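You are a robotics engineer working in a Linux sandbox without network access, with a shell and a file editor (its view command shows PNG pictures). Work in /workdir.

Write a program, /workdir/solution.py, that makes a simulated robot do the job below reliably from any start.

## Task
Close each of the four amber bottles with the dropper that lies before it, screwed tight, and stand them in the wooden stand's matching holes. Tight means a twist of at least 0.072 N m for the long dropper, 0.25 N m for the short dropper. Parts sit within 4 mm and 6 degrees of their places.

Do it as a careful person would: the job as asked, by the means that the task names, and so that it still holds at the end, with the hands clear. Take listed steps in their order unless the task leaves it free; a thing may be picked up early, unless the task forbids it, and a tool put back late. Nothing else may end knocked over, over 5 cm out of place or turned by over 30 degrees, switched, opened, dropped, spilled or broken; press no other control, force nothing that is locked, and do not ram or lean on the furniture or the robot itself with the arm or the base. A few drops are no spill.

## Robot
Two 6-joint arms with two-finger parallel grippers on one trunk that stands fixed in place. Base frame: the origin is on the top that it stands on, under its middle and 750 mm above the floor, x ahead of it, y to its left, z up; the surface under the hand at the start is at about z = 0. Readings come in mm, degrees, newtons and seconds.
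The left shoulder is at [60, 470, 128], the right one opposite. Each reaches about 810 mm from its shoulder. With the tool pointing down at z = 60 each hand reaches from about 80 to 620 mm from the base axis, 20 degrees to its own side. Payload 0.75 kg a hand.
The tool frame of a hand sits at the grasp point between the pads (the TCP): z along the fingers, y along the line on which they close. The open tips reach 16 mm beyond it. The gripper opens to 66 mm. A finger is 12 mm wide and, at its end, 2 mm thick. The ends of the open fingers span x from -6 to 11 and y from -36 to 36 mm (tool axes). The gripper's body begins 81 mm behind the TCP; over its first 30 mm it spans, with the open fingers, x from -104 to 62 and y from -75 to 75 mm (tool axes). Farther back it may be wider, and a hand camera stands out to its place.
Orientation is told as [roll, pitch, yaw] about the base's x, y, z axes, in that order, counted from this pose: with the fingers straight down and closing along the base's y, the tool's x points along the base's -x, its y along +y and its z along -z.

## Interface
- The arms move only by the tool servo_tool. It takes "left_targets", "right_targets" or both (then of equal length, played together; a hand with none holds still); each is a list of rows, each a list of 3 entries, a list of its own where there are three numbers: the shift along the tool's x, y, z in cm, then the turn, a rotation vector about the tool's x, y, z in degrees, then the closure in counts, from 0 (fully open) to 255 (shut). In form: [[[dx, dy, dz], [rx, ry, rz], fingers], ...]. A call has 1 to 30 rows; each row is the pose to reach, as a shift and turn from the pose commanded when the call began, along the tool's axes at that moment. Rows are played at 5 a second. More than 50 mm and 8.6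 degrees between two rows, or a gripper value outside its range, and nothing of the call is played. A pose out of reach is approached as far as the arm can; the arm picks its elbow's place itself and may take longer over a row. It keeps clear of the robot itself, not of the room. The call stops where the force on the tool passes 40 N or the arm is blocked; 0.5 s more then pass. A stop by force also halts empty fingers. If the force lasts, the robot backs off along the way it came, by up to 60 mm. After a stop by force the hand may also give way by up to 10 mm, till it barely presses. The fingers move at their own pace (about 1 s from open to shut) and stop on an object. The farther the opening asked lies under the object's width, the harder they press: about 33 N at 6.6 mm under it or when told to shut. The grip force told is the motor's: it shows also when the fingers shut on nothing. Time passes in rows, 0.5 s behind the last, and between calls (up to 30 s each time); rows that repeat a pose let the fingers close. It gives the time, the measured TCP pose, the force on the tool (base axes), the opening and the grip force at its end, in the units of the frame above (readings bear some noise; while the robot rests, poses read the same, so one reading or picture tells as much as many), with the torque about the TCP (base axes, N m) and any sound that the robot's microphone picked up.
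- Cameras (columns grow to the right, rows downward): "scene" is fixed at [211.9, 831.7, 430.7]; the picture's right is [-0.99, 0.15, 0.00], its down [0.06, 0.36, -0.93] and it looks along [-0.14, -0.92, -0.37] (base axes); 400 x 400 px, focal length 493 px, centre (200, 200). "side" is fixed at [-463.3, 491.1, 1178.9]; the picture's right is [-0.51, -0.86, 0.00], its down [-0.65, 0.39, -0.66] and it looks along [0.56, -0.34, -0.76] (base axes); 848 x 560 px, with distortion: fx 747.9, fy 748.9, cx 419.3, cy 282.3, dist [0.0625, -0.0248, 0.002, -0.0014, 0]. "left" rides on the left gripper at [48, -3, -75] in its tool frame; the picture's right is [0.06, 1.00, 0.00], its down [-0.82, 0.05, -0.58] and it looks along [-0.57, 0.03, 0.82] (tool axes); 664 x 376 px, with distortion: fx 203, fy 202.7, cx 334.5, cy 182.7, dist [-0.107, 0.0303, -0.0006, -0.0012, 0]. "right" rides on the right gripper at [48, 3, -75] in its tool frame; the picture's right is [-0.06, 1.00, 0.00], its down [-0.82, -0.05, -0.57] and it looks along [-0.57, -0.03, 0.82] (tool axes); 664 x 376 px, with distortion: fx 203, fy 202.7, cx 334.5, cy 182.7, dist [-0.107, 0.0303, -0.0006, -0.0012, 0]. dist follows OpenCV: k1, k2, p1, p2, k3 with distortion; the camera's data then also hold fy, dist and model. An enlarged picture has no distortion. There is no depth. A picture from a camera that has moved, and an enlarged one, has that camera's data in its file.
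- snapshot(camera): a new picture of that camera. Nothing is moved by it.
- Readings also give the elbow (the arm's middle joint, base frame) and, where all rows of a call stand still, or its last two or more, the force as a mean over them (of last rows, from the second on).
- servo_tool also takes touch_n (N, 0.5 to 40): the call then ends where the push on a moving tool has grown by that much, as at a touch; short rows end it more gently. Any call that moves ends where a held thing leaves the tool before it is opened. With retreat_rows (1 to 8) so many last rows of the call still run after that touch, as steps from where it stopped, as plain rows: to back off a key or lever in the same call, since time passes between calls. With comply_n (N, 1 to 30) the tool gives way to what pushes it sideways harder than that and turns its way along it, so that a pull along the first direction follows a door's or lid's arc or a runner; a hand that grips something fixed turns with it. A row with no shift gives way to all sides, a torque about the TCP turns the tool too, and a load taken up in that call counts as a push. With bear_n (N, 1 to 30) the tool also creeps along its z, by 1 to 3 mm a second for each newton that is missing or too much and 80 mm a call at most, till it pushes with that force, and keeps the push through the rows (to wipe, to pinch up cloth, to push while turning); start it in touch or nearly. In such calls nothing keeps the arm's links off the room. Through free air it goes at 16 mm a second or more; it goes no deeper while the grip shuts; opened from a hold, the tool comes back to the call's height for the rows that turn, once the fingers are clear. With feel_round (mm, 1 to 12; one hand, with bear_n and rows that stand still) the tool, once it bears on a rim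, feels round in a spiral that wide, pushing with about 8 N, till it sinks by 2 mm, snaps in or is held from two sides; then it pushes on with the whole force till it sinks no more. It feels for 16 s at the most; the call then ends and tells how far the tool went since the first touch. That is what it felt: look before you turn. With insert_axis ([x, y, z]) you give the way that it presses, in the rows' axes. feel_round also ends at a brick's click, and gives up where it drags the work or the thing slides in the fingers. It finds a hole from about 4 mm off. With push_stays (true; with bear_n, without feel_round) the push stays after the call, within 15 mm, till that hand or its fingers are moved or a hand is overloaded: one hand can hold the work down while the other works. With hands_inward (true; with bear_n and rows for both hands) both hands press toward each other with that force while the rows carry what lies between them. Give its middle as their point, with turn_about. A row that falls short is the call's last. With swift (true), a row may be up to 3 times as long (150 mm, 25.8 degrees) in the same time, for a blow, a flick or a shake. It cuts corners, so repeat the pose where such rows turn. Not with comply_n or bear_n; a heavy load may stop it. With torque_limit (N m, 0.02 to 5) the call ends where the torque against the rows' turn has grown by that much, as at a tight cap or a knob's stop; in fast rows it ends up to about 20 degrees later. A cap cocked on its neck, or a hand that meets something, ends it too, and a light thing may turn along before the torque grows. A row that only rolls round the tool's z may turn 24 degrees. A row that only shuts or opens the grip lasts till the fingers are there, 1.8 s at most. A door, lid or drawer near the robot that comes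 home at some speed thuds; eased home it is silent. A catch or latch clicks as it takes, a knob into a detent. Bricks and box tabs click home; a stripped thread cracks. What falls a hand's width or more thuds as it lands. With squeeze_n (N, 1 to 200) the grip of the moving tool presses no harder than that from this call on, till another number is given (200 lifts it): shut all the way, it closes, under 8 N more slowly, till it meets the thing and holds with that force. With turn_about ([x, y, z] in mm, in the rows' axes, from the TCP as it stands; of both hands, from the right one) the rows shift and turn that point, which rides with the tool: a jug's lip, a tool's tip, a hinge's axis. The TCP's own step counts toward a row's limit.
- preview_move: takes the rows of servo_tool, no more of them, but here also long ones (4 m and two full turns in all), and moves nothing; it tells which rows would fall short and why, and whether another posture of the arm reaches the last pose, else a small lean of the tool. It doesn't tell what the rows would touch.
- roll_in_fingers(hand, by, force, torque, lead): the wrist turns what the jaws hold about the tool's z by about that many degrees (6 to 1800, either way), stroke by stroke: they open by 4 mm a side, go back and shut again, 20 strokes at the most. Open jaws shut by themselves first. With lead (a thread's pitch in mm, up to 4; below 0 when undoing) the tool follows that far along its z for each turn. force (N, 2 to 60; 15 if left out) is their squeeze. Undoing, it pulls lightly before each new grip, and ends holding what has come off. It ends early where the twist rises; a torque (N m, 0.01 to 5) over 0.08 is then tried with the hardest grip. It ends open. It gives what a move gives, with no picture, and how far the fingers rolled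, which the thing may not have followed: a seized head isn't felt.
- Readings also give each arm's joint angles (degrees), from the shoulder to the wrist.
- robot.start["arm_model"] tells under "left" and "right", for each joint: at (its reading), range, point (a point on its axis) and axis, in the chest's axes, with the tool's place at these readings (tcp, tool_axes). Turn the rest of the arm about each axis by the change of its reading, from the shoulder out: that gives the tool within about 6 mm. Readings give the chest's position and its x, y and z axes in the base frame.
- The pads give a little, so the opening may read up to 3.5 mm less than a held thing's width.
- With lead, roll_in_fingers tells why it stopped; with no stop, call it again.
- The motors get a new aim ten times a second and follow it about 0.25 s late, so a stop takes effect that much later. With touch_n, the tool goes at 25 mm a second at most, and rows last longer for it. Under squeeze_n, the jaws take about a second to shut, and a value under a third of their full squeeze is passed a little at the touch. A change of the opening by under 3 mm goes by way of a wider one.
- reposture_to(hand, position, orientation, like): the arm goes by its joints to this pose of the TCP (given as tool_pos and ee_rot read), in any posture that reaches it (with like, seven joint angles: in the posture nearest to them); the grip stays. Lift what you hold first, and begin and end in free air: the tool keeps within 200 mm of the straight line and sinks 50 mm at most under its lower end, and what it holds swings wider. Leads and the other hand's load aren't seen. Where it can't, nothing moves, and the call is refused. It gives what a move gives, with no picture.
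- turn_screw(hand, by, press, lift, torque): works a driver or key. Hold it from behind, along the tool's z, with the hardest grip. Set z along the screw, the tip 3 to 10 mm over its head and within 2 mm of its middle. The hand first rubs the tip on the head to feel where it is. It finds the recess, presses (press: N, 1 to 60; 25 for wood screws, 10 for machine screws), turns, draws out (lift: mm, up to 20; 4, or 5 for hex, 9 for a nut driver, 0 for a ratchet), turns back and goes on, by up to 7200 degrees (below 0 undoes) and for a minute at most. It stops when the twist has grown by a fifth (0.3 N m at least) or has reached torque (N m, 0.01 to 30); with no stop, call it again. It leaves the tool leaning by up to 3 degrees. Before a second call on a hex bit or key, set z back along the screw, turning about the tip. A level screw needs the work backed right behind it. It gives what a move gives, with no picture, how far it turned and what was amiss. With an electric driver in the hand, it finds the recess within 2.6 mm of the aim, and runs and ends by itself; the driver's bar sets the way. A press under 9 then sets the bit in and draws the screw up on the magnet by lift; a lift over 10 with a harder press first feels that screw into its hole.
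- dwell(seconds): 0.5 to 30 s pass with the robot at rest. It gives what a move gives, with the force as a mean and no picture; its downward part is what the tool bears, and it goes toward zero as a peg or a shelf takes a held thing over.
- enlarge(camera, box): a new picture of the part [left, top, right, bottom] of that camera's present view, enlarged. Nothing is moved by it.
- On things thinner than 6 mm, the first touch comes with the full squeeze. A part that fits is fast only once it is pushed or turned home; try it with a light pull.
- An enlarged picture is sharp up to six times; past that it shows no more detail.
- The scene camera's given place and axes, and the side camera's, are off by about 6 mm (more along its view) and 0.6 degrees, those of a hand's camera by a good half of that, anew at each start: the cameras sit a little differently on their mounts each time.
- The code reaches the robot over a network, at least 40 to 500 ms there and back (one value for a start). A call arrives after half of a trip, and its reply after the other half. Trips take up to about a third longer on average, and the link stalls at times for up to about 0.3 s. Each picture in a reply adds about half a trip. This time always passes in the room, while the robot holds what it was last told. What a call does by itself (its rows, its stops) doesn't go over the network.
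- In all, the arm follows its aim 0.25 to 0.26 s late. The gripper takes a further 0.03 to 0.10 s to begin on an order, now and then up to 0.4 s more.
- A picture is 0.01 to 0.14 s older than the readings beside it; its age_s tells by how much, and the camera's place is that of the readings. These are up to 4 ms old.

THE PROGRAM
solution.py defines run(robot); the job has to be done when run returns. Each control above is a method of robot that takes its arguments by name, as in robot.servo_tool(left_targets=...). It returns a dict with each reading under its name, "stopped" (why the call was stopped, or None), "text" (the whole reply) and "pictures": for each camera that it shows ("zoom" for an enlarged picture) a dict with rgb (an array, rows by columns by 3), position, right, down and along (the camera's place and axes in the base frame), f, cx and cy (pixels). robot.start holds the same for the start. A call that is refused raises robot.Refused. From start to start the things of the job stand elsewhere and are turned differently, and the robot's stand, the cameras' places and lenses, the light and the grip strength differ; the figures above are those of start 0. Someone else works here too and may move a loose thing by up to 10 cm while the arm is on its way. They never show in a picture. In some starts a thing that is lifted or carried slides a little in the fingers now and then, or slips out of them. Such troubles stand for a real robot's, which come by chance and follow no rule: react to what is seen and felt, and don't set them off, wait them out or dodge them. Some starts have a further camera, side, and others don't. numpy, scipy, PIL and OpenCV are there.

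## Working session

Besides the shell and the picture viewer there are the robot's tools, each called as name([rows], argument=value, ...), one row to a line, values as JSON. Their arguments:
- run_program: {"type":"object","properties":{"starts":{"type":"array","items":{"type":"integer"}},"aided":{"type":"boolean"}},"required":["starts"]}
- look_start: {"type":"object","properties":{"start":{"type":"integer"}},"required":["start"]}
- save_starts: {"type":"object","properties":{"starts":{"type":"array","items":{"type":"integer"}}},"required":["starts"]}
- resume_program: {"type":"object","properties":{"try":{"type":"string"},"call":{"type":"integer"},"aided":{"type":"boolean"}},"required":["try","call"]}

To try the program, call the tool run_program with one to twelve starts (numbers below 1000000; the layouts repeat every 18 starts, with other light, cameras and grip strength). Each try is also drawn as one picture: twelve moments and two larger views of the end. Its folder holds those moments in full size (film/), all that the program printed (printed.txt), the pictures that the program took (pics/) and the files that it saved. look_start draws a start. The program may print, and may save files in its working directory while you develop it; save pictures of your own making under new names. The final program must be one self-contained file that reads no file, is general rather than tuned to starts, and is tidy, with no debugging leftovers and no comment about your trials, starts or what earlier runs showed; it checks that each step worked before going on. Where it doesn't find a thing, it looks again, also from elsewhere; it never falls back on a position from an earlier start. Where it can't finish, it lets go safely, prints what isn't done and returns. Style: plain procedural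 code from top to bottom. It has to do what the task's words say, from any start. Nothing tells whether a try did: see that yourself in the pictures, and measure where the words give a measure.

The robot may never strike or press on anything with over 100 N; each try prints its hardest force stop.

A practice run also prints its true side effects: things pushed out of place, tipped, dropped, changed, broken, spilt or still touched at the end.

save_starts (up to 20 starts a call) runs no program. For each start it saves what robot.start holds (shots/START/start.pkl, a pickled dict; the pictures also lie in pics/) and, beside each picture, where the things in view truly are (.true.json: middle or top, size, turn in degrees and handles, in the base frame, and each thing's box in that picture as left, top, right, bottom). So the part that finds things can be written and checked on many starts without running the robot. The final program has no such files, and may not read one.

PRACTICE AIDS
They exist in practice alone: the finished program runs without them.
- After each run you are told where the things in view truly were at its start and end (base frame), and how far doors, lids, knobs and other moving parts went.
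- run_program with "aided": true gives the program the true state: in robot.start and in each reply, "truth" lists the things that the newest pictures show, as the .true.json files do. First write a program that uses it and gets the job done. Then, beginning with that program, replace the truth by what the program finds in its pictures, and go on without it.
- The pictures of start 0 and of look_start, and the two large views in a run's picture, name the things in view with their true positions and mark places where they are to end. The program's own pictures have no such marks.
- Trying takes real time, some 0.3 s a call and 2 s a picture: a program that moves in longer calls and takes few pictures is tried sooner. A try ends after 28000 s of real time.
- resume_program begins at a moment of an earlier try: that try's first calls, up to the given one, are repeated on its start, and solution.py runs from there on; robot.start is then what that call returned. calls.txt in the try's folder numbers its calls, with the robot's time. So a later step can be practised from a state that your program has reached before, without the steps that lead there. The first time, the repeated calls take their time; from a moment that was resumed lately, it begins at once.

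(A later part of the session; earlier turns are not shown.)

```bash
cd /workdir && cat src/p2.py
```

```text
# ---------------------------------------------------------------- shapes

def bottle_outline(radius, height, heel, shoulder_height, shoulder_width):
    """Radius over height of a dropper bottle, from its foot to its lip."""
    arc = np.radians(np.linspace(0, 90, 5))
    foot = np.c_[radius - heel + heel * np.sin(arc), heel - heel * np.cos(arc)]
    shoulder = np.c_[radius - shoulder_width + shoulder_width * np.cos(arc),
                     height - 18.3 - shoulder_height + shoulder_height * np.sin(arc)]
    neck = np.array([[9.7, -16.3], [9.7, -14.3], [8.7, -13.3], [8.7, -2.5], [7.9, 0], [0, 0]])
    return np.vstack([[0, 0], foot, shoulder, neck + [0, height]])


# A shape's z is its axis. A bottle starts at its foot, a dropper's cap at the collar's open end.
SHAPES = {
    'large': bottle_outline(21, 111, 4.5, 11, 11),
    'slim': bottle_outline(12.4, 58, 2.5, 4.5, 4),
    'squat': bottle_outline(14, 56.5, 2.5, 6, 5.5),
    'cap': np.array([[0, 0], [9.7, 0], [10.3, 0.7], [10.3, 15.7], [9.7, 16.7], [7.7, 16.9], [7.5, 18.5],
                     [5.05, 19.3], [5.05, 25.5], [5.9, 32], [5.9, 35.5], [5.2, 38], [3, 39.3], [0, 39.6]]),
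}
COLLAR = 16.6
RESTING, SCREWED = 9.5, 13  # how far the collar reaches down over the lip
STEM_RADIUS, SHORT_STEM, LONG_STEM = 3.1, 36, 89.5
# The stand, from the middle of its underside: its half sizes and height, and its holes along x.
STAND = np.array([107, 32, 24])
HOLES = [('large', 75.5, 22.05), ('slim', 23.2, 13.3), ('squat', -27, 15.15), ('squat', -77, 15.15)]
HOLE_FLOOR = 6


def height_of(kind):
    return SHAPES[kind][-1, 1]


def radius_of(kind):
    return SHAPES[kind][:, 0].max()


def contour(kind, eye):
    """Points and normals of a shape's outer contour as seen from `eye`, all in the shape's frame."""
    r, z = SHAPES[kind].T
    length = np.hypot(np.diff(r), np.diff(z))
    out, up = np.diff(z) / length, -np.diff(r) / length
    away, rows = norm(eye[:2]) + 1e-6, []
    for i in range(len(length)):
        cosine = (out[i] * r[i] - up[i] * (eye[2] - z[i])) / (out[i] * away + 1e-9)
        if abs(cosine) < 1:
            count = int(length[i]) + 1
            for part in (np.arange(count) + 0.5) / count:
                rows += [[r[i] + part * (r[i + 1] - r[i]), z[i] + part * (z[i + 1] - z[i]),
                          sign * np.arccos(cosine), out[i], up[i]] for sign in (-1, 1)]
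        if i and out[i - 1] * up[i] > up[i - 1] * out[i]:
            for angle in np.linspace(-np.pi, np.pi, int(6.3 * r[i]) + 4, endpoint=False):
                a, b = (out[k] * (away * np.cos(angle) - r[i]) + up[k] * (eye[2] - z[i]) for k in (i - 1, i))
                if a * b < 0:
                    part = a / (a - b)
                    rows.append([r[i], z[i], angle, out[i - 1] + part * (out[i] - out[i - 1]),
                                 up[i - 1] + part * (up[i] - up[i - 1])])
    radius, height, angle, outward, upward = np.array(rows).T
    angle = angle + np.arctan2(eye[1], eye[0])
    points = np.c_[radius * np.cos(angle), radius * np.sin(angle), height]
    normals = unit(np.c_[outward * np.cos(angle), outward * np.sin(angle), upward])
    rays = ((points + 0.3 * normals)[:, None]
            + unit(points - eye)[:, None] * np.linspace(-z[-1], z[-1], 161)[:, None])
    free = np.all(norm(rays[..., :2], axis=2) >= np.interp(rays[..., 2], z, r, 0, 0), axis=1)
    return points[free], normals[free]


# ---------------------------------------------------------------- pictures

WIDE = [70, 0, 594, 296]
FINGERTIPS = [215, 85, 455, 220]
# How a thing shows from afar: the height of its patch's middle, and the patch's least and greatest area.
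PATCHES = {'cap': (8, 300, 1050), 'small': (25, 420, 1750), 'large': (55, 1750, 6500)}


def camera_frame(picture):
    axes = np.array([picture['right'], picture['down'], picture['along']]).T
    return frame(picture['position'], Rotation.from_matrix(axes).as_matrix())


def look(arm, box):
    """An enlarged picture from a hand's camera, with its brightness and its amber tint."""
    picture = world.robot.enlarge(camera=arm.name, box=[float(edge) for edge in box])['pictures']['zoom']
    arm.read = joints_for(arm, camera_frame(picture) @ inv(arm.told_mount))
    rgb = cv2.GaussianBlur(picture['rgb'].astype(np.float32), (0, 0), 0.7)
    total = rgb.sum(axis=2) + 30
    return SimpleNamespace(arm=arm, read=arm.read, pose=tool(arm) @ arm.mount, f=picture['f'],
                           centre=np.array([picture['cx'], picture['cy']]) - 0.5, bright=rgb.mean(axis=2),
                           amber=(rgb[..., 0] - rgb[..., 2]) / total, red=(rgb[..., 0] - rgb[..., 1]) / total)


def look_at(arm, points, margin):
    """A picture enlarged so that it just holds the points and `margin` mm round them."""
    local = carry(inv(tool(arm) @ arm.mount), points)
    local = np.vstack([local + margin * way for way in (X, -X, Y, -Y)])
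    local[:, 2] = np.maximum(local[:, 2], 0.4 * norm(local[:, :2], axis=1))
    spots = cv2.projectPoints(local, np.zeros(3), np.zeros(3), arm.lens, arm.distortion)[0][:, 0]
    half = np.maximum(np.ptp(spots, axis=0) / 2, 32)
    middle = np.clip((spots.min(axis=0) + spots.max(axis=0)) / 2, 0, arm.size)
    return look(arm, np.r_[np.maximum(middle - half, 0), np.minimum(middle + half, arm.size)])


def pixels(view, points):
    local = carry(inv(view.pose), points)
    return local[..., :2] / np.maximum(local[..., 2:], 1) * view.f + view.centre


def on_level(view, spot, height):
    """The point at a given height that a pixel shows."""
    ray = view.pose[:3, :3] @ np.r_[(spot - view.centre) / view.f, 1]
    return view.pose[:3, 3] + ray * (height - view.pose[2, 3]) / min(ray[2], -1e-6)


def sample(image, spots):
    return map_coordinates(image, [spots[..., 1], spots[..., 0]], order=1, mode='nearest')


def in_picture(view, spots, border=3):
    return np.all((spots > border) & (spots < np.array(view.bright.shape[::-1]) - 1 - border), axis=-1)


def cover(view, kind):
    """How much each pixel looks like a cap or like a bottle: about 1 on it and 0 beside it."""
    tint = view.amber - view.arm.table_amber
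    if kind == 'cap':
        return np.clip(1.25 - view.bright / (0.6 * view.arm.table_bright), 0, 1) * np.clip(2.5 - tint / 0.06, 0, 1)
    return np.clip(tint / 0.13, 0, 1) * np.clip(view.bright / (0.15 * view.arm.table_bright) - 1, 0, 1)


def wooden(view):
    """Which pixels are redder than amber glass."""
    tint = view.amber - view.arm.table_amber
    return (tint > 0.08) & (view.red - view.arm.table_red > 0.44 * tint)


def find_edges(image, spots, normals, reach):
    """How far along each normal the image falls most clearly, and by how much."""
    steps = np.arange(-reach - 4, reach + 4.1, 0.5)
    values = sample(image, spots[:, None] + normals[:, None] * steps[:, None])
    fall, steps = values[:, :-14] - values[:, 14:], steps[7:-7]
    slope = np.maximum(-np.gradient(values, axis=1)[:, 7:-7], 0)
    merit = fall * np.sqrt(gaussian_filter1d(slope, 1.5, axis=1)) * np.exp(-0.2 * (steps / reach) ** 2)
    best = merit.argmax(axis=1)
    weights = slope ** 2 * (np.abs(steps - steps[best][:, None]) <= 2) + 1e-12
    return (weights * steps).sum(axis=1) / weights.sum(axis=1), fall[np.arange(len(best)), best]


def robust_fit(misses, spread, start, scale):
    """The parameters that make `misses` small, ignoring outliers; `spread` is their prior about 0."""
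    x = np.array(start, float)
    for width in (4, 4, 2, 2, 2):
        miss = misses(x) / scale
        slopes = np.array([misses(x + step) / scale - miss for step in 0.01 * np.eye(len(x))]).T / 0.01
        weighted = slopes.T / (1 + (miss / width) ** 2) / 9
        x -= np.linalg.solve(weighted @ slopes + np.diag(spread ** -2.0), weighted @ miss + x / spread ** 2)
    return x


def silhouette(view, kind, pose, scale):
    angles = np.linspace(0, 2 * np.pi, 24, endpoint=False)
    rings = [pixels(view, carry(pose, np.c_[r * np.cos(angles), r * np.sin(angles), np.full(24, z)]))
             for r, z in SHAPES[kind]]
    mask = np.zeros(np.round(np.array(view.bright.shape) * scale).astype(int), np.float32)
    for a, b in zip(rings, rings[1:]):
        corners = np.clip(np.vstack([a, b]) * scale * 8, -1e5, 1e5).astype(np.int32)
        cv2.fillConvexPoly(mask, cv2.convexHull(corners), 1.0, shift=3)
    return mask


def slide_onto(view, kind, pose, span):
    """The shift, up to `span` mm, that lays a shape best over its likeness in the picture; its score."""
    depth = carry(inv(view.pose) @ pose, height_of(kind) / 2 * Z)[2]
    pad = int(span * view.f / max(depth, 30) / 4) + 1
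    image = cv2.resize(cover(view, kind), None, fx=0.25, fy=0.25, interpolation=cv2.INTER_AREA) - 0.5
    mask = silhouette(view, kind, pose, 0.25)
    scores = cv2.matchTemplate(np.pad(image.astype(np.float32), pad),
                               2 * mask - cv2.dilate(mask, np.ones((7, 7))), cv2.TM_CCORR)
    _, score, _, spot = cv2.minMaxLoc(scores)
    return view.pose[:3, :2] @ (np.array(spot) - pad) * 4 * depth / view.f, score


def fit_shape(view, kind, guess, spread, pivot=None, span=0):
    """Lays a shape's contour on the picture. Gives its pose and the share of the contour that fits.

    `spread` tells how far the guess may be off: along the shape's x, y and z at the height
    `pivot` on its axis, and in its tilt about x and y.
    """
    pivot = (height_of(kind) / 2 if pivot is None else pivot) * Z
    spread, image = np.r_[spread, 0.4], cover(view, kind)
    if kind == 'cap':
        gloss = 2 * int(2 * view.f / norm(guess[:3, 3] - view.pose[:3, 3])) + 1
        image = cv2.morphologyEx(-np.log(view.bright + 0.1 * view.arm.table_bright), cv2.MORPH_CLOSE,
                                 cv2.getStructuringElement(cv2.MORPH_ELLIPSE, (gloss, gloss)))

    def placed(x):
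        return guess @ frame(pivot + x[:3], turn([x[3], x[4], 0])) @ frame(-pivot)

    x = np.zeros(6)
    if span:
        x[:3] = guess[:3, :3].T @ slide_onto(view, kind, guess, span)[0]
    for reach in (24, 16, 10, 6, 4, 3):
        pose = placed(x)
        points, normals = contour(kind, (inv(pose) @ view.pose)[:3, 3])
        spots = pixels(view, carry(pose, points - x[5] * normals))
        ways = unit((normals @ pose[:3, :3].T @ view.pose[:3, :3])[:, :2])
        offsets, falls = find_edges(image, spots, ways, reach)
        edges = spots + ways * offsets[:, None]
        seen = (falls > 0.3) & in_picture(view, edges)
        if kind != 'cap':
            seen &= sample(view.bright, edges + 4 * ways) > 0.35 * view.arm.table_bright

        def misses(x):
            return ((pixels(view, carry(placed(x), points - x[5] * normals)) - edges) * ways).sum(axis=1)[seen]

        x = robust_fit(misses, spread, x, max(0.7, reach / 6))
    distance = norm(placed(x)[:3, 3] - view.pose[:3, 3])
    return placed(x), np.sum(np.abs(misses(x)) < max(1.5, 0.45 * view.f / distance)) / len(points)


def stem_contrast(view, cap, start, end):
    """How clearly a glass stem shows along a lying cap's axis between two distances from its collar."""
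    along, across = np.meshgrid(np.arange(start, end, 0.5), np.arange(-12, 12, 0.2), indexing='ij')
    best = 0
    for swerve in np.radians(np.arange(-3, 3.1, 0.5)):
        spots = pixels(view, carry(cap, np.stack([0 * along, across + swerve * along, -along], axis=-1)))
        strip = np.log(sample(view.bright, spots) + 5)
        detail = np.median(gaussian_filter1d(strip, 1) - gaussian_filter1d(strip, 8), axis=0)
        best = max(best, np.std(detail[np.abs(across[0]) < STEM_RADIUS + 1.5]))
    return best


def fit_stem(view, ends, swerve, reach):
    """Shifts two points on a held stem sideways onto the light bar that it makes in the picture.

    The first may move by `reach` mm, the second by `swerve` more. Gives them and the bar's clearness.
    """
    across = unit(np.cross(ends[1] - ends[0], ends[0] - view.pose[:3, 3]))
    parts, offsets = np.linspace(0, 1, 50), np.arange(-30, 30.1, 0.1)
    line = np.linspace(*ends, 50)[:, None] + offsets[:, None] * across

    def shade(aside):
        return np.log(sample(view.bright, pixels(view, line + aside * across)) + 0.05 * view.arm.table_bright)

    steps = [np.tanh(3 * (shade(side * (STEM_RADIUS - 0.4)) - shade(side * (STEM_RADIUS + 0.4)))) for side in (-1, 1)]
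    left, right = (np.maximum(step, -0.7 * step) for step in steps)
    bar = (left + right - 0.5 * np.abs(left - right)) / 2
    shifts = np.array([[first, first + more] for first in np.arange(-reach, reach + 0.1, 0.2)
                       for more in np.arange(-swerve, swerve + 0.1, 0.2)])
    columns = np.round((shifts @ [1 - parts, parts] + 30) / 0.1).astype(int)
    scores = bar[np.arange(50), columns].mean(axis=1)
    weights = np.maximum(scores - 0.9 * scores.max(), 0) + 1e-12
    return ends + (weights @ shifts / weights.sum())[:, None] * across, scores.max()


def place_stand(view, around):
    """The stand's rough pose in a picture, by its lit top with the dark holes in it."""
    grid = np.mgrid[-260:260:2, -260:260:2].transpose(2, 1, 0) + around[:2]
    spots = pixels(view, np.dstack([grid, np.full(grid.shape[:2], STAND[2])]))
    wood, bright = (sample(wooden(view) * 1.0, spots) > 0.5) & in_picture(view, spots), sample(view.bright, spots)
    if wood.sum() < 700:
        return None
    top = (wood & (bright > 0.65 * np.percentile(bright[wood], 75))).astype(np.float32)
    best = (0, None)
    for azimuth in range(0, 360, 4):
        x, y = (np.mgrid[-124:125:2, -124:125:2].transpose(2, 1, 0) @ turn(azimuth * Z)[:2, :2]).transpose(2, 0, 1)
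        beyond = np.maximum(np.abs(x) - STAND[0], np.abs(y) - STAND[1])
        template = np.where(beyond < 0, 1, np.where(beyond < 12, -0.5, 0))
        for _, place, radius in HOLES:
            template[np.hypot(x - place, y) < radius] = -1
        _, score, _, (i, k) = cv2.minMaxLoc(cv2.matchTemplate(top, template.astype(np.float32), cv2.TM_CCORR))
        if score > best[0]:
            best = score, frame(np.r_[grid[k + 62, i + 62], 0], turn(azimuth * Z))
    return best[1]


def fit_stand(view, guess):
    """Lays the stand's contour and hole rims on the picture. Gives its pose and the length that fits."""
    corners = np.array([[x, y, z] for x in (-1, 1) for y in (-1, 1) for z in (0, 1)]) * STAND
    hull = corners[cv2.convexHull(pixels(view, carry(guess, corners)).astype(np.float32), returnPoints=False)[:, 0]]
    sides = [np.linspace(a, b, int(norm(b - a) / 2))[1:-1] for a, b in zip(hull, np.roll(hull, -1, axis=0))]
    rims = [np.c_[place + radius * np.cos(angles), radius * np.sin(angles), np.full(len(angles), STAND[2] - 1.5)]
            for _, place, radius in HOLES for angles in [np.arange(0, 2 * np.pi, 1 / radius)]]
    points = np.vstack(sides + rims)
    ahead = points + 0.01 * np.vstack([np.gradient(line, axis=0) for line in sides + rims])
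    inside = np.vstack([np.tile(STAND[2] / 2 * Z, (len(line), 1)) for line in sides]
                       + [np.tile(line.mean(axis=0), (len(line), 1)) for line in rims])
    is_rim = np.arange(len(points)) >= sum(len(line) for line in sides)
    tint = np.clip((view.red - view.arm.table_red) / 0.14, 0, 1)

    def placed(x):
        return frame(x[:3]) @ guess @ frame(np.zeros(3), turn(x[3] * Z))

    x = np.zeros(4)
    for reach in (24, 16, 10, 6, 4, 3):
        spots = pixels(view, carry(placed(x), points))
        ways = unit(pixels(view, carry(placed(x), ahead)) - spots) @ [[0, 1], [-1, 0]]
        ways *= np.sign((ways * (spots - pixels(view, carry(placed(x), inside)))).sum(axis=1))[:, None]
        offsets, falls = np.where(is_rim, find_edges(-np.log(view.bright + 8), spots, ways, reach),
                                  find_edges(tint, spots, ways, reach))
        edges = spots + ways * offsets[:, None]
        seen = (falls > 0.3) & in_picture(view, edges)

        def misses(x):
            return ((pixels(view, carry(placed(x), points)) - edges) * ways).sum(axis=1)[seen]

        x = robust_fit(misses, np.array([8, 8, 2.5, 4]), x, max(0.7, reach / 6))
    return placed(x), np.sum(np.abs(misses(x)) < 2)


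def blobs(view):
    """Amber and black patches on the table that could be bottles or caps."""
    found = []
    for kind in ('squat', 'cap'):
        count, labels = cv2.connectedComponents((cover(view, kind) > 0.5).astype(np.uint8))
        for label in range(1, count):
            rows, columns = np.nonzero(labels == label)
            spots = np.c_[columns, rows]
            local = carry(inv(view.pose), on_level(view, spots.mean(axis=0), 20))
            area = len(rows) * local[2] ** 3 / norm(local) / view.f ** 2
            family = 'cap' if kind == 'cap' else 'large' if area > 1750 else 'small'
            level, least, most = PATCHES[family]
            place = on_level(view, spots.mean(axis=0), level)
            if (len(rows) > 20 and least < area < most and norm(local) < 700 and in_picture(view, spots, 0).all()
                    and -30 < place[0] < 540 and -280 < place[1] < 640
                    and (kind == 'cap' or np.mean(wooden(view)[rows, columns]) < 0.5)):
                found.append(SimpleNamespace(family=family, view=view, spot=spots.mean(axis=0), place=place))
    return found


# ---------------------------------------------------------------- calibration

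def finger_edges(width):
    """Points on the fingertips' contour in the tool frame, and the contour's direction at each."""
    points, ways = [], []
    for side in (-1, 1):
        y = side * width / 2
        for a, b in (([4.65, y, TIPS], [-4.65, y, TIPS]), ([-4.65, y, TIPS], [-8.1, y, TIPS - 20]),
                     ([7.1, y + side * 11.3, TIPS - 14], [4.65, y + side * 3.8, TIPS])):
            points += list(np.linspace(a, b, 14)[1:-1])
            ways += [side * np.subtract(b, a)] * 12
    return np.array(points), np.array(ways)


def locate_camera(arm, views):
    """Finds where the camera sits on the hand from pictures of the open fingertips."""
    points, ways = finger_edges(arm.width)

    def mount(x):
        return frame(x[:3] + TIPS * Z, turn(x[3:])) @ frame(-TIPS * Z)

    x = np.zeros(6)
    for view in views:
        view.pose = arm.told_mount
    for reach in (30, 20, 12, 8, 5, 3):
        found = []
        for view in views:
            spots = pixels(view, carry(inv(mount(x)), points))
            normals = unit(pixels(view, carry(inv(mount(x)), points + 0.01 * ways)) - spots) @ [[0, 1], [-1, 0]]
            offsets, falls = find_edges(-np.log(view.bright + 8), spots, normals, reach)
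            seen = (falls > 0.15) & in_picture(view, spots)
            found.append((view, spots + normals * offsets[:, None], normals, seen))

        def misses(x):
            return np.concatenate([((pixels(view, carry(inv(mount(x)), points)) - edges) * normals).sum(axis=1)[seen]
                                   for view, edges, normals, seen in found])

        x = robust_fit(misses, np.array([6, 6, 6, 0.4, 0.4, 0.4]), x, max(0.5, reach / 8))
    dbg('fingers', x, np.sum(np.abs(misses(x)) < 1.5) / len(points) / len(views))
    if np.sum(np.abs(misses(x)) < 1.5) < 0.4 * len(points) * len(views):
        raise Trouble(f'the {arm.name} camera does not show its fingertips clearly')
    arm.mount = arm.rough_mount = mount(x) @ arm.told_mount


def match(found, marks):
    """Adds each patch to the mark that it shows, allowing for a common shift, or makes it a new mark."""
    def pairs(shift):
        near = sorted((norm((blob.place + shift - mark.place)[:2]), i, k) for i, blob in enumerate(found)
                      for k, mark in enumerate(marks) if blob.family == mark.family)
        chosen = {}
        for gap, i, k in near:
            if gap < 32 and i not in chosen and all(k != other for other, _ in chosen.values()):
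                chosen[i] = k, gap
        return chosen

    shifts = [np.zeros(3)] + [mark.place - blob.place for blob in found for mark in marks
                              if blob.family == mark.family and norm((mark.place - blob.place)[:2]) < 90]
    best = pairs(max(shifts, key=lambda shift: sum(1 - gap / 50 for _, gap in pairs(shift).values())
                     - norm(shift[:2]) / 100))
    for i, blob in enumerate(found):
        if i in best:
            marks[best[i][0]].blobs.append(blob)
        else:
            marks.append(SimpleNamespace(family=blob.family, place=blob.place, blobs=[blob]))


def adjust(marks):
    """Fits the joints' offsets, the cameras' mounts and the marks' places to all sightings."""
    spread = np.tile([1.5, 1.2, 1.2, 3, 2, 4, 0.6, 0.6, 0.6, 0.4, 0.4, 0.4], 2)
    views = list({id(blob.view): blob.view for mark in marks for blob in mark.blobs}.values())
    levels = np.array([PATCHES[mark.family][0] for mark in marks])

    def errors(x):
        for arm, part in zip(world.arms, x[:24].reshape(2, 12)):
            arm.fitted, arm.offset = part, part[:6]
            arm.mount = frame(part[6:9] + TIPS * Z, turn(part[9:])) @ frame(-TIPS * Z) @ arm.rough_mount
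        for view in views:
            view.pose = forward(view.arm, view.read + view.arm.offset) @ view.arm.mount
        misses = []
        for mark, place in zip(marks, x[24:].reshape(-1, 3)):
            mark.place = place
            for blob in mark.blobs:
                distance = norm(place - blob.view.pose[:3, 3])
                miss = (pixels(blob.view, place) - blob.spot) * distance / blob.view.f
                miss /= (1 + distance / 400) * (4 if mark.family == 'large' else 1)
                misses.append(miss / (1 + miss @ miss / 6) ** 0.35)
        return np.r_[np.ravel(misses), x[:24] / spread, (x[26::3] - levels) / 1.5]

    start = np.r_[world.arms[0].fitted, world.arms[1].fitted, np.ravel([mark.place for mark in marks])]
    errors(least_squares(errors, start, max_nfev=8).x)
```

```bash
cd /workdir && cat src/p3.py src/p4.py
```

```text
# ---------------------------------------------------------------- finding the things

# Poses of the left hand (x, y, z, azimuth, pitch, roll); the right hand's are their mirror images.
PARK = (250, 400, 260, -20, 90, 0)
WAIT = (255, 250, 210, -92, 0, 0)
VIEWPOINTS = [(190, 380, 290, 20, 90, 0), (190, 150, 230, -120, 30, 180), (260, 280, 280, 70, 90, 0),
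              (190, 50, 280, 0, 75, 0), (170, 160, 230, -20, 60, 0), (290, 30, 250, -175, 90, 0),
              (160, 260, 250, 20, 90, 180), (250, 220, 220, -120, 45, 0)]


def own_pose(arm, x, y, z, azimuth, pitch, roll):
    return frame([x, y * arm.sign, z], pointing(azimuth * arm.sign, pitch, roll * arm.sign))


def park(arm):
    travel(arm, own_pose(arm, *PARK))


def stand_by(arm):
    """Takes an arm out of the other's way."""
    if not arm.load:
        park(arm)
    elif from_side(arm):
        glide(arm, own_pose(arm, *WAIT))


def get_ready(robot):
    start = robot.start
    world.robot, world.things, world.stand, world.far_edge = robot, [], None, 400
    world.arms = [SimpleNamespace(name=name, sign=sign, offset=np.zeros(6), fitted=np.zeros(12),
                                  side=np.zeros(6), grip=0, load=None) for name, sign in (('left', 1), ('right', -1))]
    for arm in world.arms:
        arm.shoulder = np.add(start['chest position'], start['arm_model'][arm.name]['point'][1])
    note(start)
    for arm in world.arms:
        picture = start['pictures'][arm.name]
        arm.mount = arm.rough_mount = arm.told_mount = inv(tool(arm)) @ camera_frame(picture)
        arm.lens = np.array([[picture['f'], 0, picture['cx']],
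                             [0, picture.get('fy', picture['f']), picture['cy']], [0, 0, 1]])
        arm.distortion = np.array(picture.get('dist', np.zeros(5)), float)
        arm.size = np.array(picture['rgb'].shape[1::-1])
        swing(arm, own_pose(arm, *PARK))


def learn_table(arm, views):
    """Notes how the bare table looks to this camera."""
    def usual(name):
        values = []
        for view in views:
            rows, columns = np.mgrid[:view.bright.shape[0] // 2:8, :view.bright.shape[1]:8].reshape(2, -1)
            places = np.array([on_level(view, spot, 0) for spot in np.c_[columns, rows]])
            bare = (np.abs(places[:, 0] - 240) < 130) & (np.abs(places[:, 1] - 120) < 300)
            values.append(getattr(view, name)[rows[bare], columns[bare]])
        return np.median(np.concatenate(values))

    arm.table_bright, arm.table_amber, arm.table_red = usual('bright'), usual('amber'), usual('red')


def survey():
    """Looks over the table from many sides; calibrates both arms on the bottles and caps seen."""
    marks = []
    for arm in world.arms:
        views, tips = [], []
        for i, viewpoint in enumerate(VIEWPOINTS):
            swing(arm, own_pose(arm, *viewpoint))
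            views.append(look(arm, WIDE))
            if i in (2, 5, 6):
                tips.append(look(arm, FINGERTIPS))
        swing(arm, own_pose(arm, *PARK))
        locate_camera(arm, tips)
        learn_table(arm, views)
        arm.views = views
    waiting = [view for arm in world.arms for view in arm.views]
    for view in waiting:
        view.count = len(blobs(view))
    for view in sorted(waiting, key=lambda view: (-view.arm.sign, -view.count)):
        view.pose = forward(view.arm, view.read + view.arm.offset) @ view.arm.mount
        match(blobs(view), marks)
        if any(len(mark.blobs) > 1 for mark in marks):
            adjust([mark for mark in marks if len(mark.blobs) > 1])
    return marks


def standing(place):
    return frame([place[0], place[1], 0])


def lying(place, azimuth, stem=SHORT_STEM):
    """The pose of a cap with its middle at a place and its stem along an azimuth; its x points up."""
    dip = 5 if stem == LONG_STEM else 0
    axes = turn(azimuth * Z) @ turn((dip - 90) * Y)
    return frame([place[0], place[1], radius_of('cap') + dip / 4], axes) @ frame(-15 * Z)


def middle_of(thing):
    return carry(thing.pose, (15 if thing.kind == 'cap' else height_of(thing.kind) / 2) * Z)


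def top_of(bottle):
    """How tall a bottle is, with its dropper if that is on it."""
    return height_of(bottle.kind) + (height_of('cap') - RESTING if bottle.dropper else 0)


def cap_on(bottle, pose):
    """The pose of the cap on a bottle that has the given pose."""
    return pose @ frame((height_of(bottle.kind) - (SCREWED if bottle.tight else RESTING)) * Z)


def nearer_arm(place):
    return min(world.arms, key=lambda arm: norm(place - arm.shoulder))


def go_see(arm, place):
    """Takes a hand to where its camera has a place on the table in clear view."""
    for pitch in (70, 80, 90, 100, 110, 60, 50, 40):
        axes = pointing(bearing(place - arm.shoulder), pitch)
        pose = frame(place - axes[:, 2] * (210 - place[2]) / -axes[2, 2], axes)
        if within_reach(arm, pose, 5) and norm((carry(pose, -HAND * Z) - arm.shoulder)[:2]) > 170:
            break
    travel(arm, pose)


def find_lying(view, place):
    """The pose of the cap that lies near a place, whichever way it points, and how well it fits."""
    scored = [(slide_onto(view, 'cap', lying(place, azimuth), 20)[1], azimuth) for azimuth in range(0, 360, 15)]
    azimuth = max(scored)[1]
    return max((fit_shape(view, 'cap', lying(place, way), [2, 10, 10, 10, 2], span=20)
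                for way in (azimuth, azimuth + 180)), key=lambda fit: fit[1])


def inspect(arm, family, place):
    """Looks closely at what may be a bottle or a dropper. None if it is neither."""
    go_see(arm, place)
    if family == 'cap':
        pose, share = find_lying(look_at(arm, [place], 42), place)
        thing = SimpleNamespace(kind='cap', pose=pose, on_table=True, missing=False, stem=0)
        if share > 0.55:
            view = look_at(arm, carry(pose, [[0, 0, 0], [0, 0, -LONG_STEM]]), 15)
            thing.longish = stem_contrast(view, pose, SHORT_STEM + 8, LONG_STEM - 10)
            dbg('stem', 1000 * thing.longish, 1000 * stem_contrast(view, pose, 5, 25))
    else:
        kinds = ('large',) if family == 'large' else ('slim', 'squat')
        view = look_at(arm, carry(standing(place), [[0, 0, 0], [0, 0, height_of(kinds[0])]]), 38)
        fits = [fit_shape(view, kind, standing(place), [10, 10, 1.5, 0.3, 0.3], span=25) for kind in kinds]
        (pose, share), kind = max(zip(fits, kinds), key=lambda pair: pair[0][1])
        thing = SimpleNamespace(kind=kind, pose=pose, on_table=True, missing=False, dropper=None, tight=False,
                                placed=False, slimmish=fits[0][1] - fits[-1][1])
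        dbg('slimmish', thing.slimmish)
    dbg('inspect', arm.name, family, place, middle_of(thing), share, check(thing))
    return thing if share > (0.55 if family == 'cap' else 0.45) else None


def find_things():
    """Finds the bottles and droppers and pairs them in the order in which they stand in their row."""
    found = {'large': [], 'small': [], 'cap': []}
    wanted = {'large': 1, 'small': 3, 'cap': 4}
    for _ in range(3):
        marks = survey()
        while True:
            due = [mark for family in wanted for mark in sorted(
                (mark for mark in marks if mark.family == family and all(
                    norm((mark.place - middle_of(thing))[:2]) > 30 for thing in found[family])),
                key=lambda mark: -len(mark.blobs))[:wanted[family] - len(found[family])]]
            if not due:
                break
            mark = max(due, key=lambda mark: mark.place[1])
            marks = [rest for rest in marks if rest is not mark]
            arm = nearer_arm(mark.place)
            park(other(arm))
            thing = inspect(arm, mark.family, mark.place)
            if thing and all(norm(middle_of(thing) - middle_of(known)) > 15 for known in found[mark.family]):
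                found[mark.family].append(thing)
                world.things.append(thing)
        for arm in world.arms:
            park(arm)
        if all(len(found[family]) == wanted[family] for family in wanted):
            break
    else:
        raise Trouble('not all bottles and droppers were found')
    world.far_edge = max([380] + [middle_of(thing)[0] + 45 for thing in world.things])
    slim = max(found['small'], key=lambda thing: thing.slimmish)
    long = max(found['cap'], key=lambda thing: thing.longish)
    for thing in found['small']:
        thing.kind = 'slim' if thing is slim else 'squat'
    for thing in found['cap']:
        thing.stem = LONG_STEM if thing is long else SHORT_STEM
    for thing in world.things:
        thing.name = f'{thing.kind} bottle' if thing.kind != 'cap' else 'long dropper' if thing is long else 'short dropper'
    bottles = found['large'] + sorted(found['small'], key=lambda thing: (thing is not slim, -thing.pose[1, 3]))
    droppers = sorted(found['cap'], key=lambda thing: (thing is not long, -middle_of(thing)[1]))
    return list(zip(bottles, droppers))


def find_again(thing):
    """Searches the table for a thing that is no longer where it was, beginning where it was last."""
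    family = 'small' if thing.kind in ('slim', 'squat') else thing.kind
    free = [arm for arm in world.arms if not arm.load]
    known = [middle_of(rest) for rest in world.things if rest is not thing and rest.on_table
             and (rest.kind == 'cap') == (thing.kind == 'cap')]
    last = np.r_[np.clip(middle_of(thing)[:2], [100, -200], [380, 480]), 10]
    places = sorted((np.array([x, y, 10]) for x in (140, 320) for y in (-150, 50, 230, 410)),
                    key=lambda place: norm(place - last))
    for place in [last] + places:
        arm = min(free, key=lambda arm: norm(place - arm.shoulder))
        stand_by(other(arm))
        go_see(arm, place)
        for blob in sorted(blobs(look(arm, WIDE)), key=lambda blob: norm(blob.place - last)):
            if blob.family == family and all(norm((blob.place - rest)[:2]) > 25 for rest in known):
                seen = inspect(arm, family, blob.place)
                if seen and all(norm(middle_of(seen) - rest) > 15 for rest in known):
                    thing.pose, thing.on_table, thing.missing = seen.pose, True, False
                    return
    raise Trouble(f'the {thing.name} is nowhere to be seen')


def find_stand(arm):
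    """Finds the wooden stand on the arm's own side of the table."""
    for x, y, z in ((330, 300, 280), (280, 180, 280), (330, 420, 280), (220, 300, 280)):
        travel(arm, own_pose(arm, x, y, z, 0, 90, 0))
        view = look(arm, WIDE)
        pose = place_stand(view, tool(arm)[:3, 3])
        if pose is not None:
            pose, length = fit_stand(look_at(arm, carry(pose, [-STAND, STAND]), 15), pose)
            dbg('stand', pose[:3, 3], bearing(pose[:3, 0]), length)
            if length > 300:
                world.stand = pose
                return
    raise Trouble('the stand was not found')


# ---------------------------------------------------------------- keeping clear

def hand_points(arm, opening):
    """Points on the gripper and on what it holds, in the tool frame."""
    points = [[x * (4.7 + 0.17 * back), side * (opening / 2 + out * (3 + 0.53 * back)), TIPS - back]
              for back in (0, 10, 20, 35, 50, 65, 80) for x in (-1, 1) for side in (-1, 1) for out in (0, 1)]
    for xs, ys, zs in (((-22, 22), range(-75, 76, 25), (-81, -105)), ((36, 62), (-15, 15), (-60, -90)),
                       ((-104, -65), (-21, 21), (-105, -145)), ((-30, 30), (-35, 35), (-150, -HAND))):
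        points += [[x, y, z] for x in xs for y in ys for z in zs]
    if arm.load and arm.load.kind == 'cap':
        points += list(carry(arm.hold, [-arm.load.stem * Z, height_of('cap') * Z]))
    elif arm.load:
        points += list(carry(arm.hold, radius_of(arm.load.kind) * np.array([X, Y, -X, -Y])))
    return np.array(points)


def posts(skip=None):
    """What stands on the table, as upright cylinders: x, y, radius and top."""
    found = [[0, 0, 58, 70], [-15, 0, 40, 900]] + [[*arm.shoulder[:2], 85, 170] for arm in world.arms]
    for thing in world.things:
        if thing is skip or not thing.on_table:
            continue
        if thing.kind == 'cap':
            found += [[*carry(thing.pose, along * Z)[:2], 10.5, 21] for along in (8, 20, 32)]
            found += [[*carry(thing.pose, -along * Z)[:2], 4, 14] for along in np.arange(5, thing.stem, 8)]
        else:
            found.append([*thing.pose[:2, 3], radius_of(thing.kind), thing.pose[2, 3] + top_of(thing)])
    return np.array(found)


def clearance(arm, poses, opening, skip=None):
    """How near the hand comes to the things, to the other hand and to the cluttered back of the table."""
    points = np.vstack([carry(pose, hand_points(arm, opening)) for pose in poses])
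    cylinders = posts(skip)
    beside = norm(points[:, None, :2] - cylinders[:, :2], axis=2) - cylinders[:, 2]
    nearest = np.maximum(beside, points[:, 2:] - cylinders[:, 3]).min()
    left = points[points[:, 1] > -90]
    for behind, height in ((0, 130), (15, 185), (65, 300)):
        nearest = np.maximum(world.far_edge + behind - left[:, 0], left[:, 2] - height).min(initial=nearest)
    mate = carry(tool(other(arm)), hand_points(other(arm), other(arm).width))
    return min(nearest, norm(points[::3, None] - mate, axis=2).min() - 15)


def travel(arm, pose):
    """Moves through free air, by way of a high pose near the shoulder if the direct way is not clear."""
    start, end = arm.read + arm.offset, joints_for(arm, pose)
    if np.abs(end - start).max() < 1.5:
        return

    def high(q):
        return np.array([q[0], -4, 84, q[3], np.clip(q[4] + (q[1] + q[2] - 80) * np.cos(np.radians(q[3])), 25, 120), q[5]])

    routes, gaps = [[start, end], [start, high((start + end) / 2), end], [start, high(start), high(end), end]], []
    for route in routes:
        path = [q for a, b in zip(route, route[1:]) for q in np.linspace(a, b, 12)]
        gaps.append(min(clearance(arm, [forward(arm, q) for q in path[1:-1]], arm.width), 15))
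        if gaps[-1] == 15:
            break
    dbg('travel', arm.name, np.array(gaps), start, end, when=gaps[0] < 15)
    swing(arm, *[forward(arm, q) for q in routes[int(np.argmax(gaps))][1:]])


# ---------------------------------------------------------------- picking up and putting down

PINCH_OPENING = 38


def grasp_pose(thing, plan):
    """The tool's pose for pinching a thing from above: a bottle's neck or cap, or a dropper's collar."""
    lean = np.radians(plan.lean)
    if thing.kind == 'cap':
        point, azimuth = carry(thing.pose, COLLAR / 2 * Z), bearing(-thing.pose[:3, 2]) + plan.swerve
        depth = (6.8 - 4.7 * np.sin(lean)) / np.cos(lean)
    else:
        point = carry(thing.pose, (height_of(thing.kind) - (4 if thing.dropper else 6.5)) * Z)
        azimuth, depth = plan.outward + plan.swerve, 6
    return frame(point, pointing(azimuth, 90 - plan.lean)) @ frame((depth - TIPS) * Z)


def lift_for(thing):
    """How far a thing must be raised to pass over the others."""
    return 25 + max([60] + [top_of(rest) for rest in world.things
                            if rest is not thing and rest.on_table and rest.kind != 'cap' and not rest.placed])


def plan_grasp(arm, thing):
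    """The swerve and lean that leave the most room round the hand, with their merit; None if out of reach."""
    plans, outward = [], bearing(thing.pose[:3, 3] - arm.shoulder)
    swerves, cost = ((0, -14, 14), 0.8) if thing.kind == 'cap' else (range(-150, 151, 15), 0.01)
    for swerve in swerves:
        for lean in (0, 10, 20, 30):
            plan = SimpleNamespace(outward=outward, swerve=swerve, lean=lean)
            pose = grasp_pose(thing, plan)
            if within_reach(arm, pose, 3) and within_reach(arm, raised(pose, lift_for(thing) + 10), 3):
                room = clearance(arm, [pose], PINCH_OPENING, skip=thing)
                plan.merit = min(room, 18) - 0.15 * lean - cost * abs(swerve)
                plans.append(plan)
    return max(plans, key=lambda plan: plan.merit, default=None)


def sight(arm, thing):
    """Takes the pose of a thing on the table anew from a close picture."""
    if thing.kind == 'cap':
        kind, spread = 'cap', [2, 6, 6, 6, 1.5]
        guess = lying(middle_of(thing), bearing(-thing.pose[:3, 2]), thing.stem)
    elif thing.dropper:
        kind, spread, guess = 'cap', [6, 6, 2, 0.5, 0.5], cap_on(thing, frame(thing.pose[:3, 3]))
    else:
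        kind, spread, guess = thing.kind, [6, 6, 2, 0.3, 0.3], standing(thing.pose[:3, 3])
    view = look_at(arm, carry(guess, [[0, 0, 0], [0, 0, height_of(kind)]]), radius_of(kind) + 14)
    pose, share = fit_shape(view, kind, guess, spread, span=14)
    if kind != thing.kind:
        pose = pose @ inv(cap_on(thing, np.eye(4)))
    dbg('sight', thing.kind, share, pose[:3, 3] - thing.pose[:3, 3], check(thing, pose))
    if share < (0.55 if kind == 'cap' else 0.4):
        thing.missing = True
        raise Trouble(f'the {thing.name} is not where it was')
    thing.pose = pose


def centred(hold, height):
    """A round thing's pose in the tool frame after flat fingers have closed on it at a height on its axis."""
    axis = unit(hold[:3, 2] * [1, 0, 1])
    return frame(carry(hold, height * Z) * [1, 0, 1], np.c_[np.cross(Y, axis), Y, axis]) @ frame(-height * Z)


def grip(arm, thing, pose, height):
    """Shuts the fingers on a thing that has the given pose, at a height on its axis."""
    arm.load, arm.hold, thing.on_table = thing, centred(inv(tool(arm)) @ pose, height), False
    fingers(arm, 0)
    dbg('gripped', arm.name, arm.width)


def let_go(arm, opening=PINCH_OPENING):
    arm.load = None
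    fingers(arm, opening)


def held(arm):
    return tool(arm) @ arm.hold


def from_side(arm):
    """Whether the arm holds a bottle by its body."""
    return bool(arm.load) and arm.load.kind != 'cap' and abs(arm.hold[0, 2]) > 0.8


def sight_held(arm):
    """Takes the pose of the bottle in a hand anew, since it may have slid in the fingers."""
    kind, guess = arm.load.kind, held(arm)
    view = look_at(arm, carry(guess, [[0, 0, 0], [0, 0, height_of(kind)]]), radius_of(kind) + 8)
    pivot = height_of(kind) - (BELOW_LIP[kind] if from_side(arm) else 5)
    pose, share = fit_shape(view, kind, guess, [1.5, 0.5, 2, 1, 2], pivot=pivot)
    dbg('held', arm.name, share, (inv(guess) @ pose)[:3, 3], turn_of((inv(guess) @ pose)[:3, :3]), check(arm.load, guess), check(arm.load, pose))
    if share > 0.25:
        arm.hold = inv(tool(arm)) @ pose


def pick(arm, thing):
    """Picks a thing up from the table and lifts it over the others."""
    plan = plan_grasp(arm, thing)
    dbg('pick', arm.name, thing.kind, plan.swerve, plan.lean, plan.merit)
    grasp = grasp_pose(thing, plan)
    travel(arm, raised(grasp, lift_for(thing)))
    if thing.kind == 'cap' or thing.dropper:
        fingers(arm, PINCH_OPENING)
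        glide(arm, raised(grasp, 55))
        sight(arm, thing)
    else:
        fingers(arm, OPEN)
        glide(arm, frame(max(30 - 1.5 * plan.lean, 0) * unit(grasp[:3, 0] * [1, 1, 0])) @ raised(grasp, 45))
        sight(arm, thing)
        fingers(arm, PINCH_OPENING)
    grasp = grasp_pose(thing, plan)
    over = raised(grasp, 40 if thing.kind != 'cap' and thing.dropper else 24)
    glide(arm, over)
    settle(arm, over, 2)
    if glide(arm, raised(grasp, 0.3), stride=10) > 6:
        thing.missing = True
        raise Trouble(f'something is in the way of the fingers at the {thing.name}')
    settle(arm, grasp)
    dbg('at grasp', (inv(grasp) @ tool(arm))[:3, 3], check(thing))
    grip(arm, thing, thing.pose, COLLAR / 2 if thing.kind == 'cap' else height_of(thing.kind) - 6)
    glide(arm, raised(grasp, lift_for(thing)), stride=20)


def upright(arm, place, height, azimuth):
    """The tool pose that holds a bottle upright with its point at `height` on a place."""
    lean = np.degrees(np.arctan2(-arm.hold[0, 2], -arm.hold[2, 2]))
    return frame(place, pointing(azimuth, 90 - lean)) @ frame(-carry(arm.hold, height * Z))


def set_down(arm):
    """Puts the held thing on a free spot that both hands reach."""
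    thing, cylinders = arm.load, posts()
    spots = [np.array([x, y, 0]) for x in range(150, 311, 20) for y in range(-60, 41, 20)
             if all(norm([x, y] - mate.shoulder[:2]) < 530 for mate in world.arms)]
    spot = max(spots, key=lambda spot: min((norm(cylinders[:, :2] - spot[:2], axis=1) - cylinders[:, 2]).min(), 80)
               - norm(spot - [220, -10, 0]) / 20)

    def on_spot():
        if thing.kind == 'cap':
            return lying(spot - thing.stem / 2 * X, 0, thing.stem) @ inv(arm.hold)
        return upright(arm, spot, 0, bearing(spot - arm.shoulder))

    travel(arm, raised(on_spot(), lift_for(thing)))
    if thing.kind != 'cap':
        sight_held(arm)
    glide(arm, raised(on_spot(), 12))
    for _ in range(4):
        if glide(arm, raised(on_spot(), min(tool(arm)[2, 3] - on_spot()[2, 3], 2) - 5), stride=5) > 2.5:
            break
    dbg('set down', held(arm)[:3, 3] - spot, check(thing, held(arm)))
    thing.pose, thing.on_table = held(arm) if thing.kind == 'cap' else standing(held(arm)[:3, 3]), True
    let_go(arm)
    glide(arm, raised(tool(arm), 70), stride=20)
```

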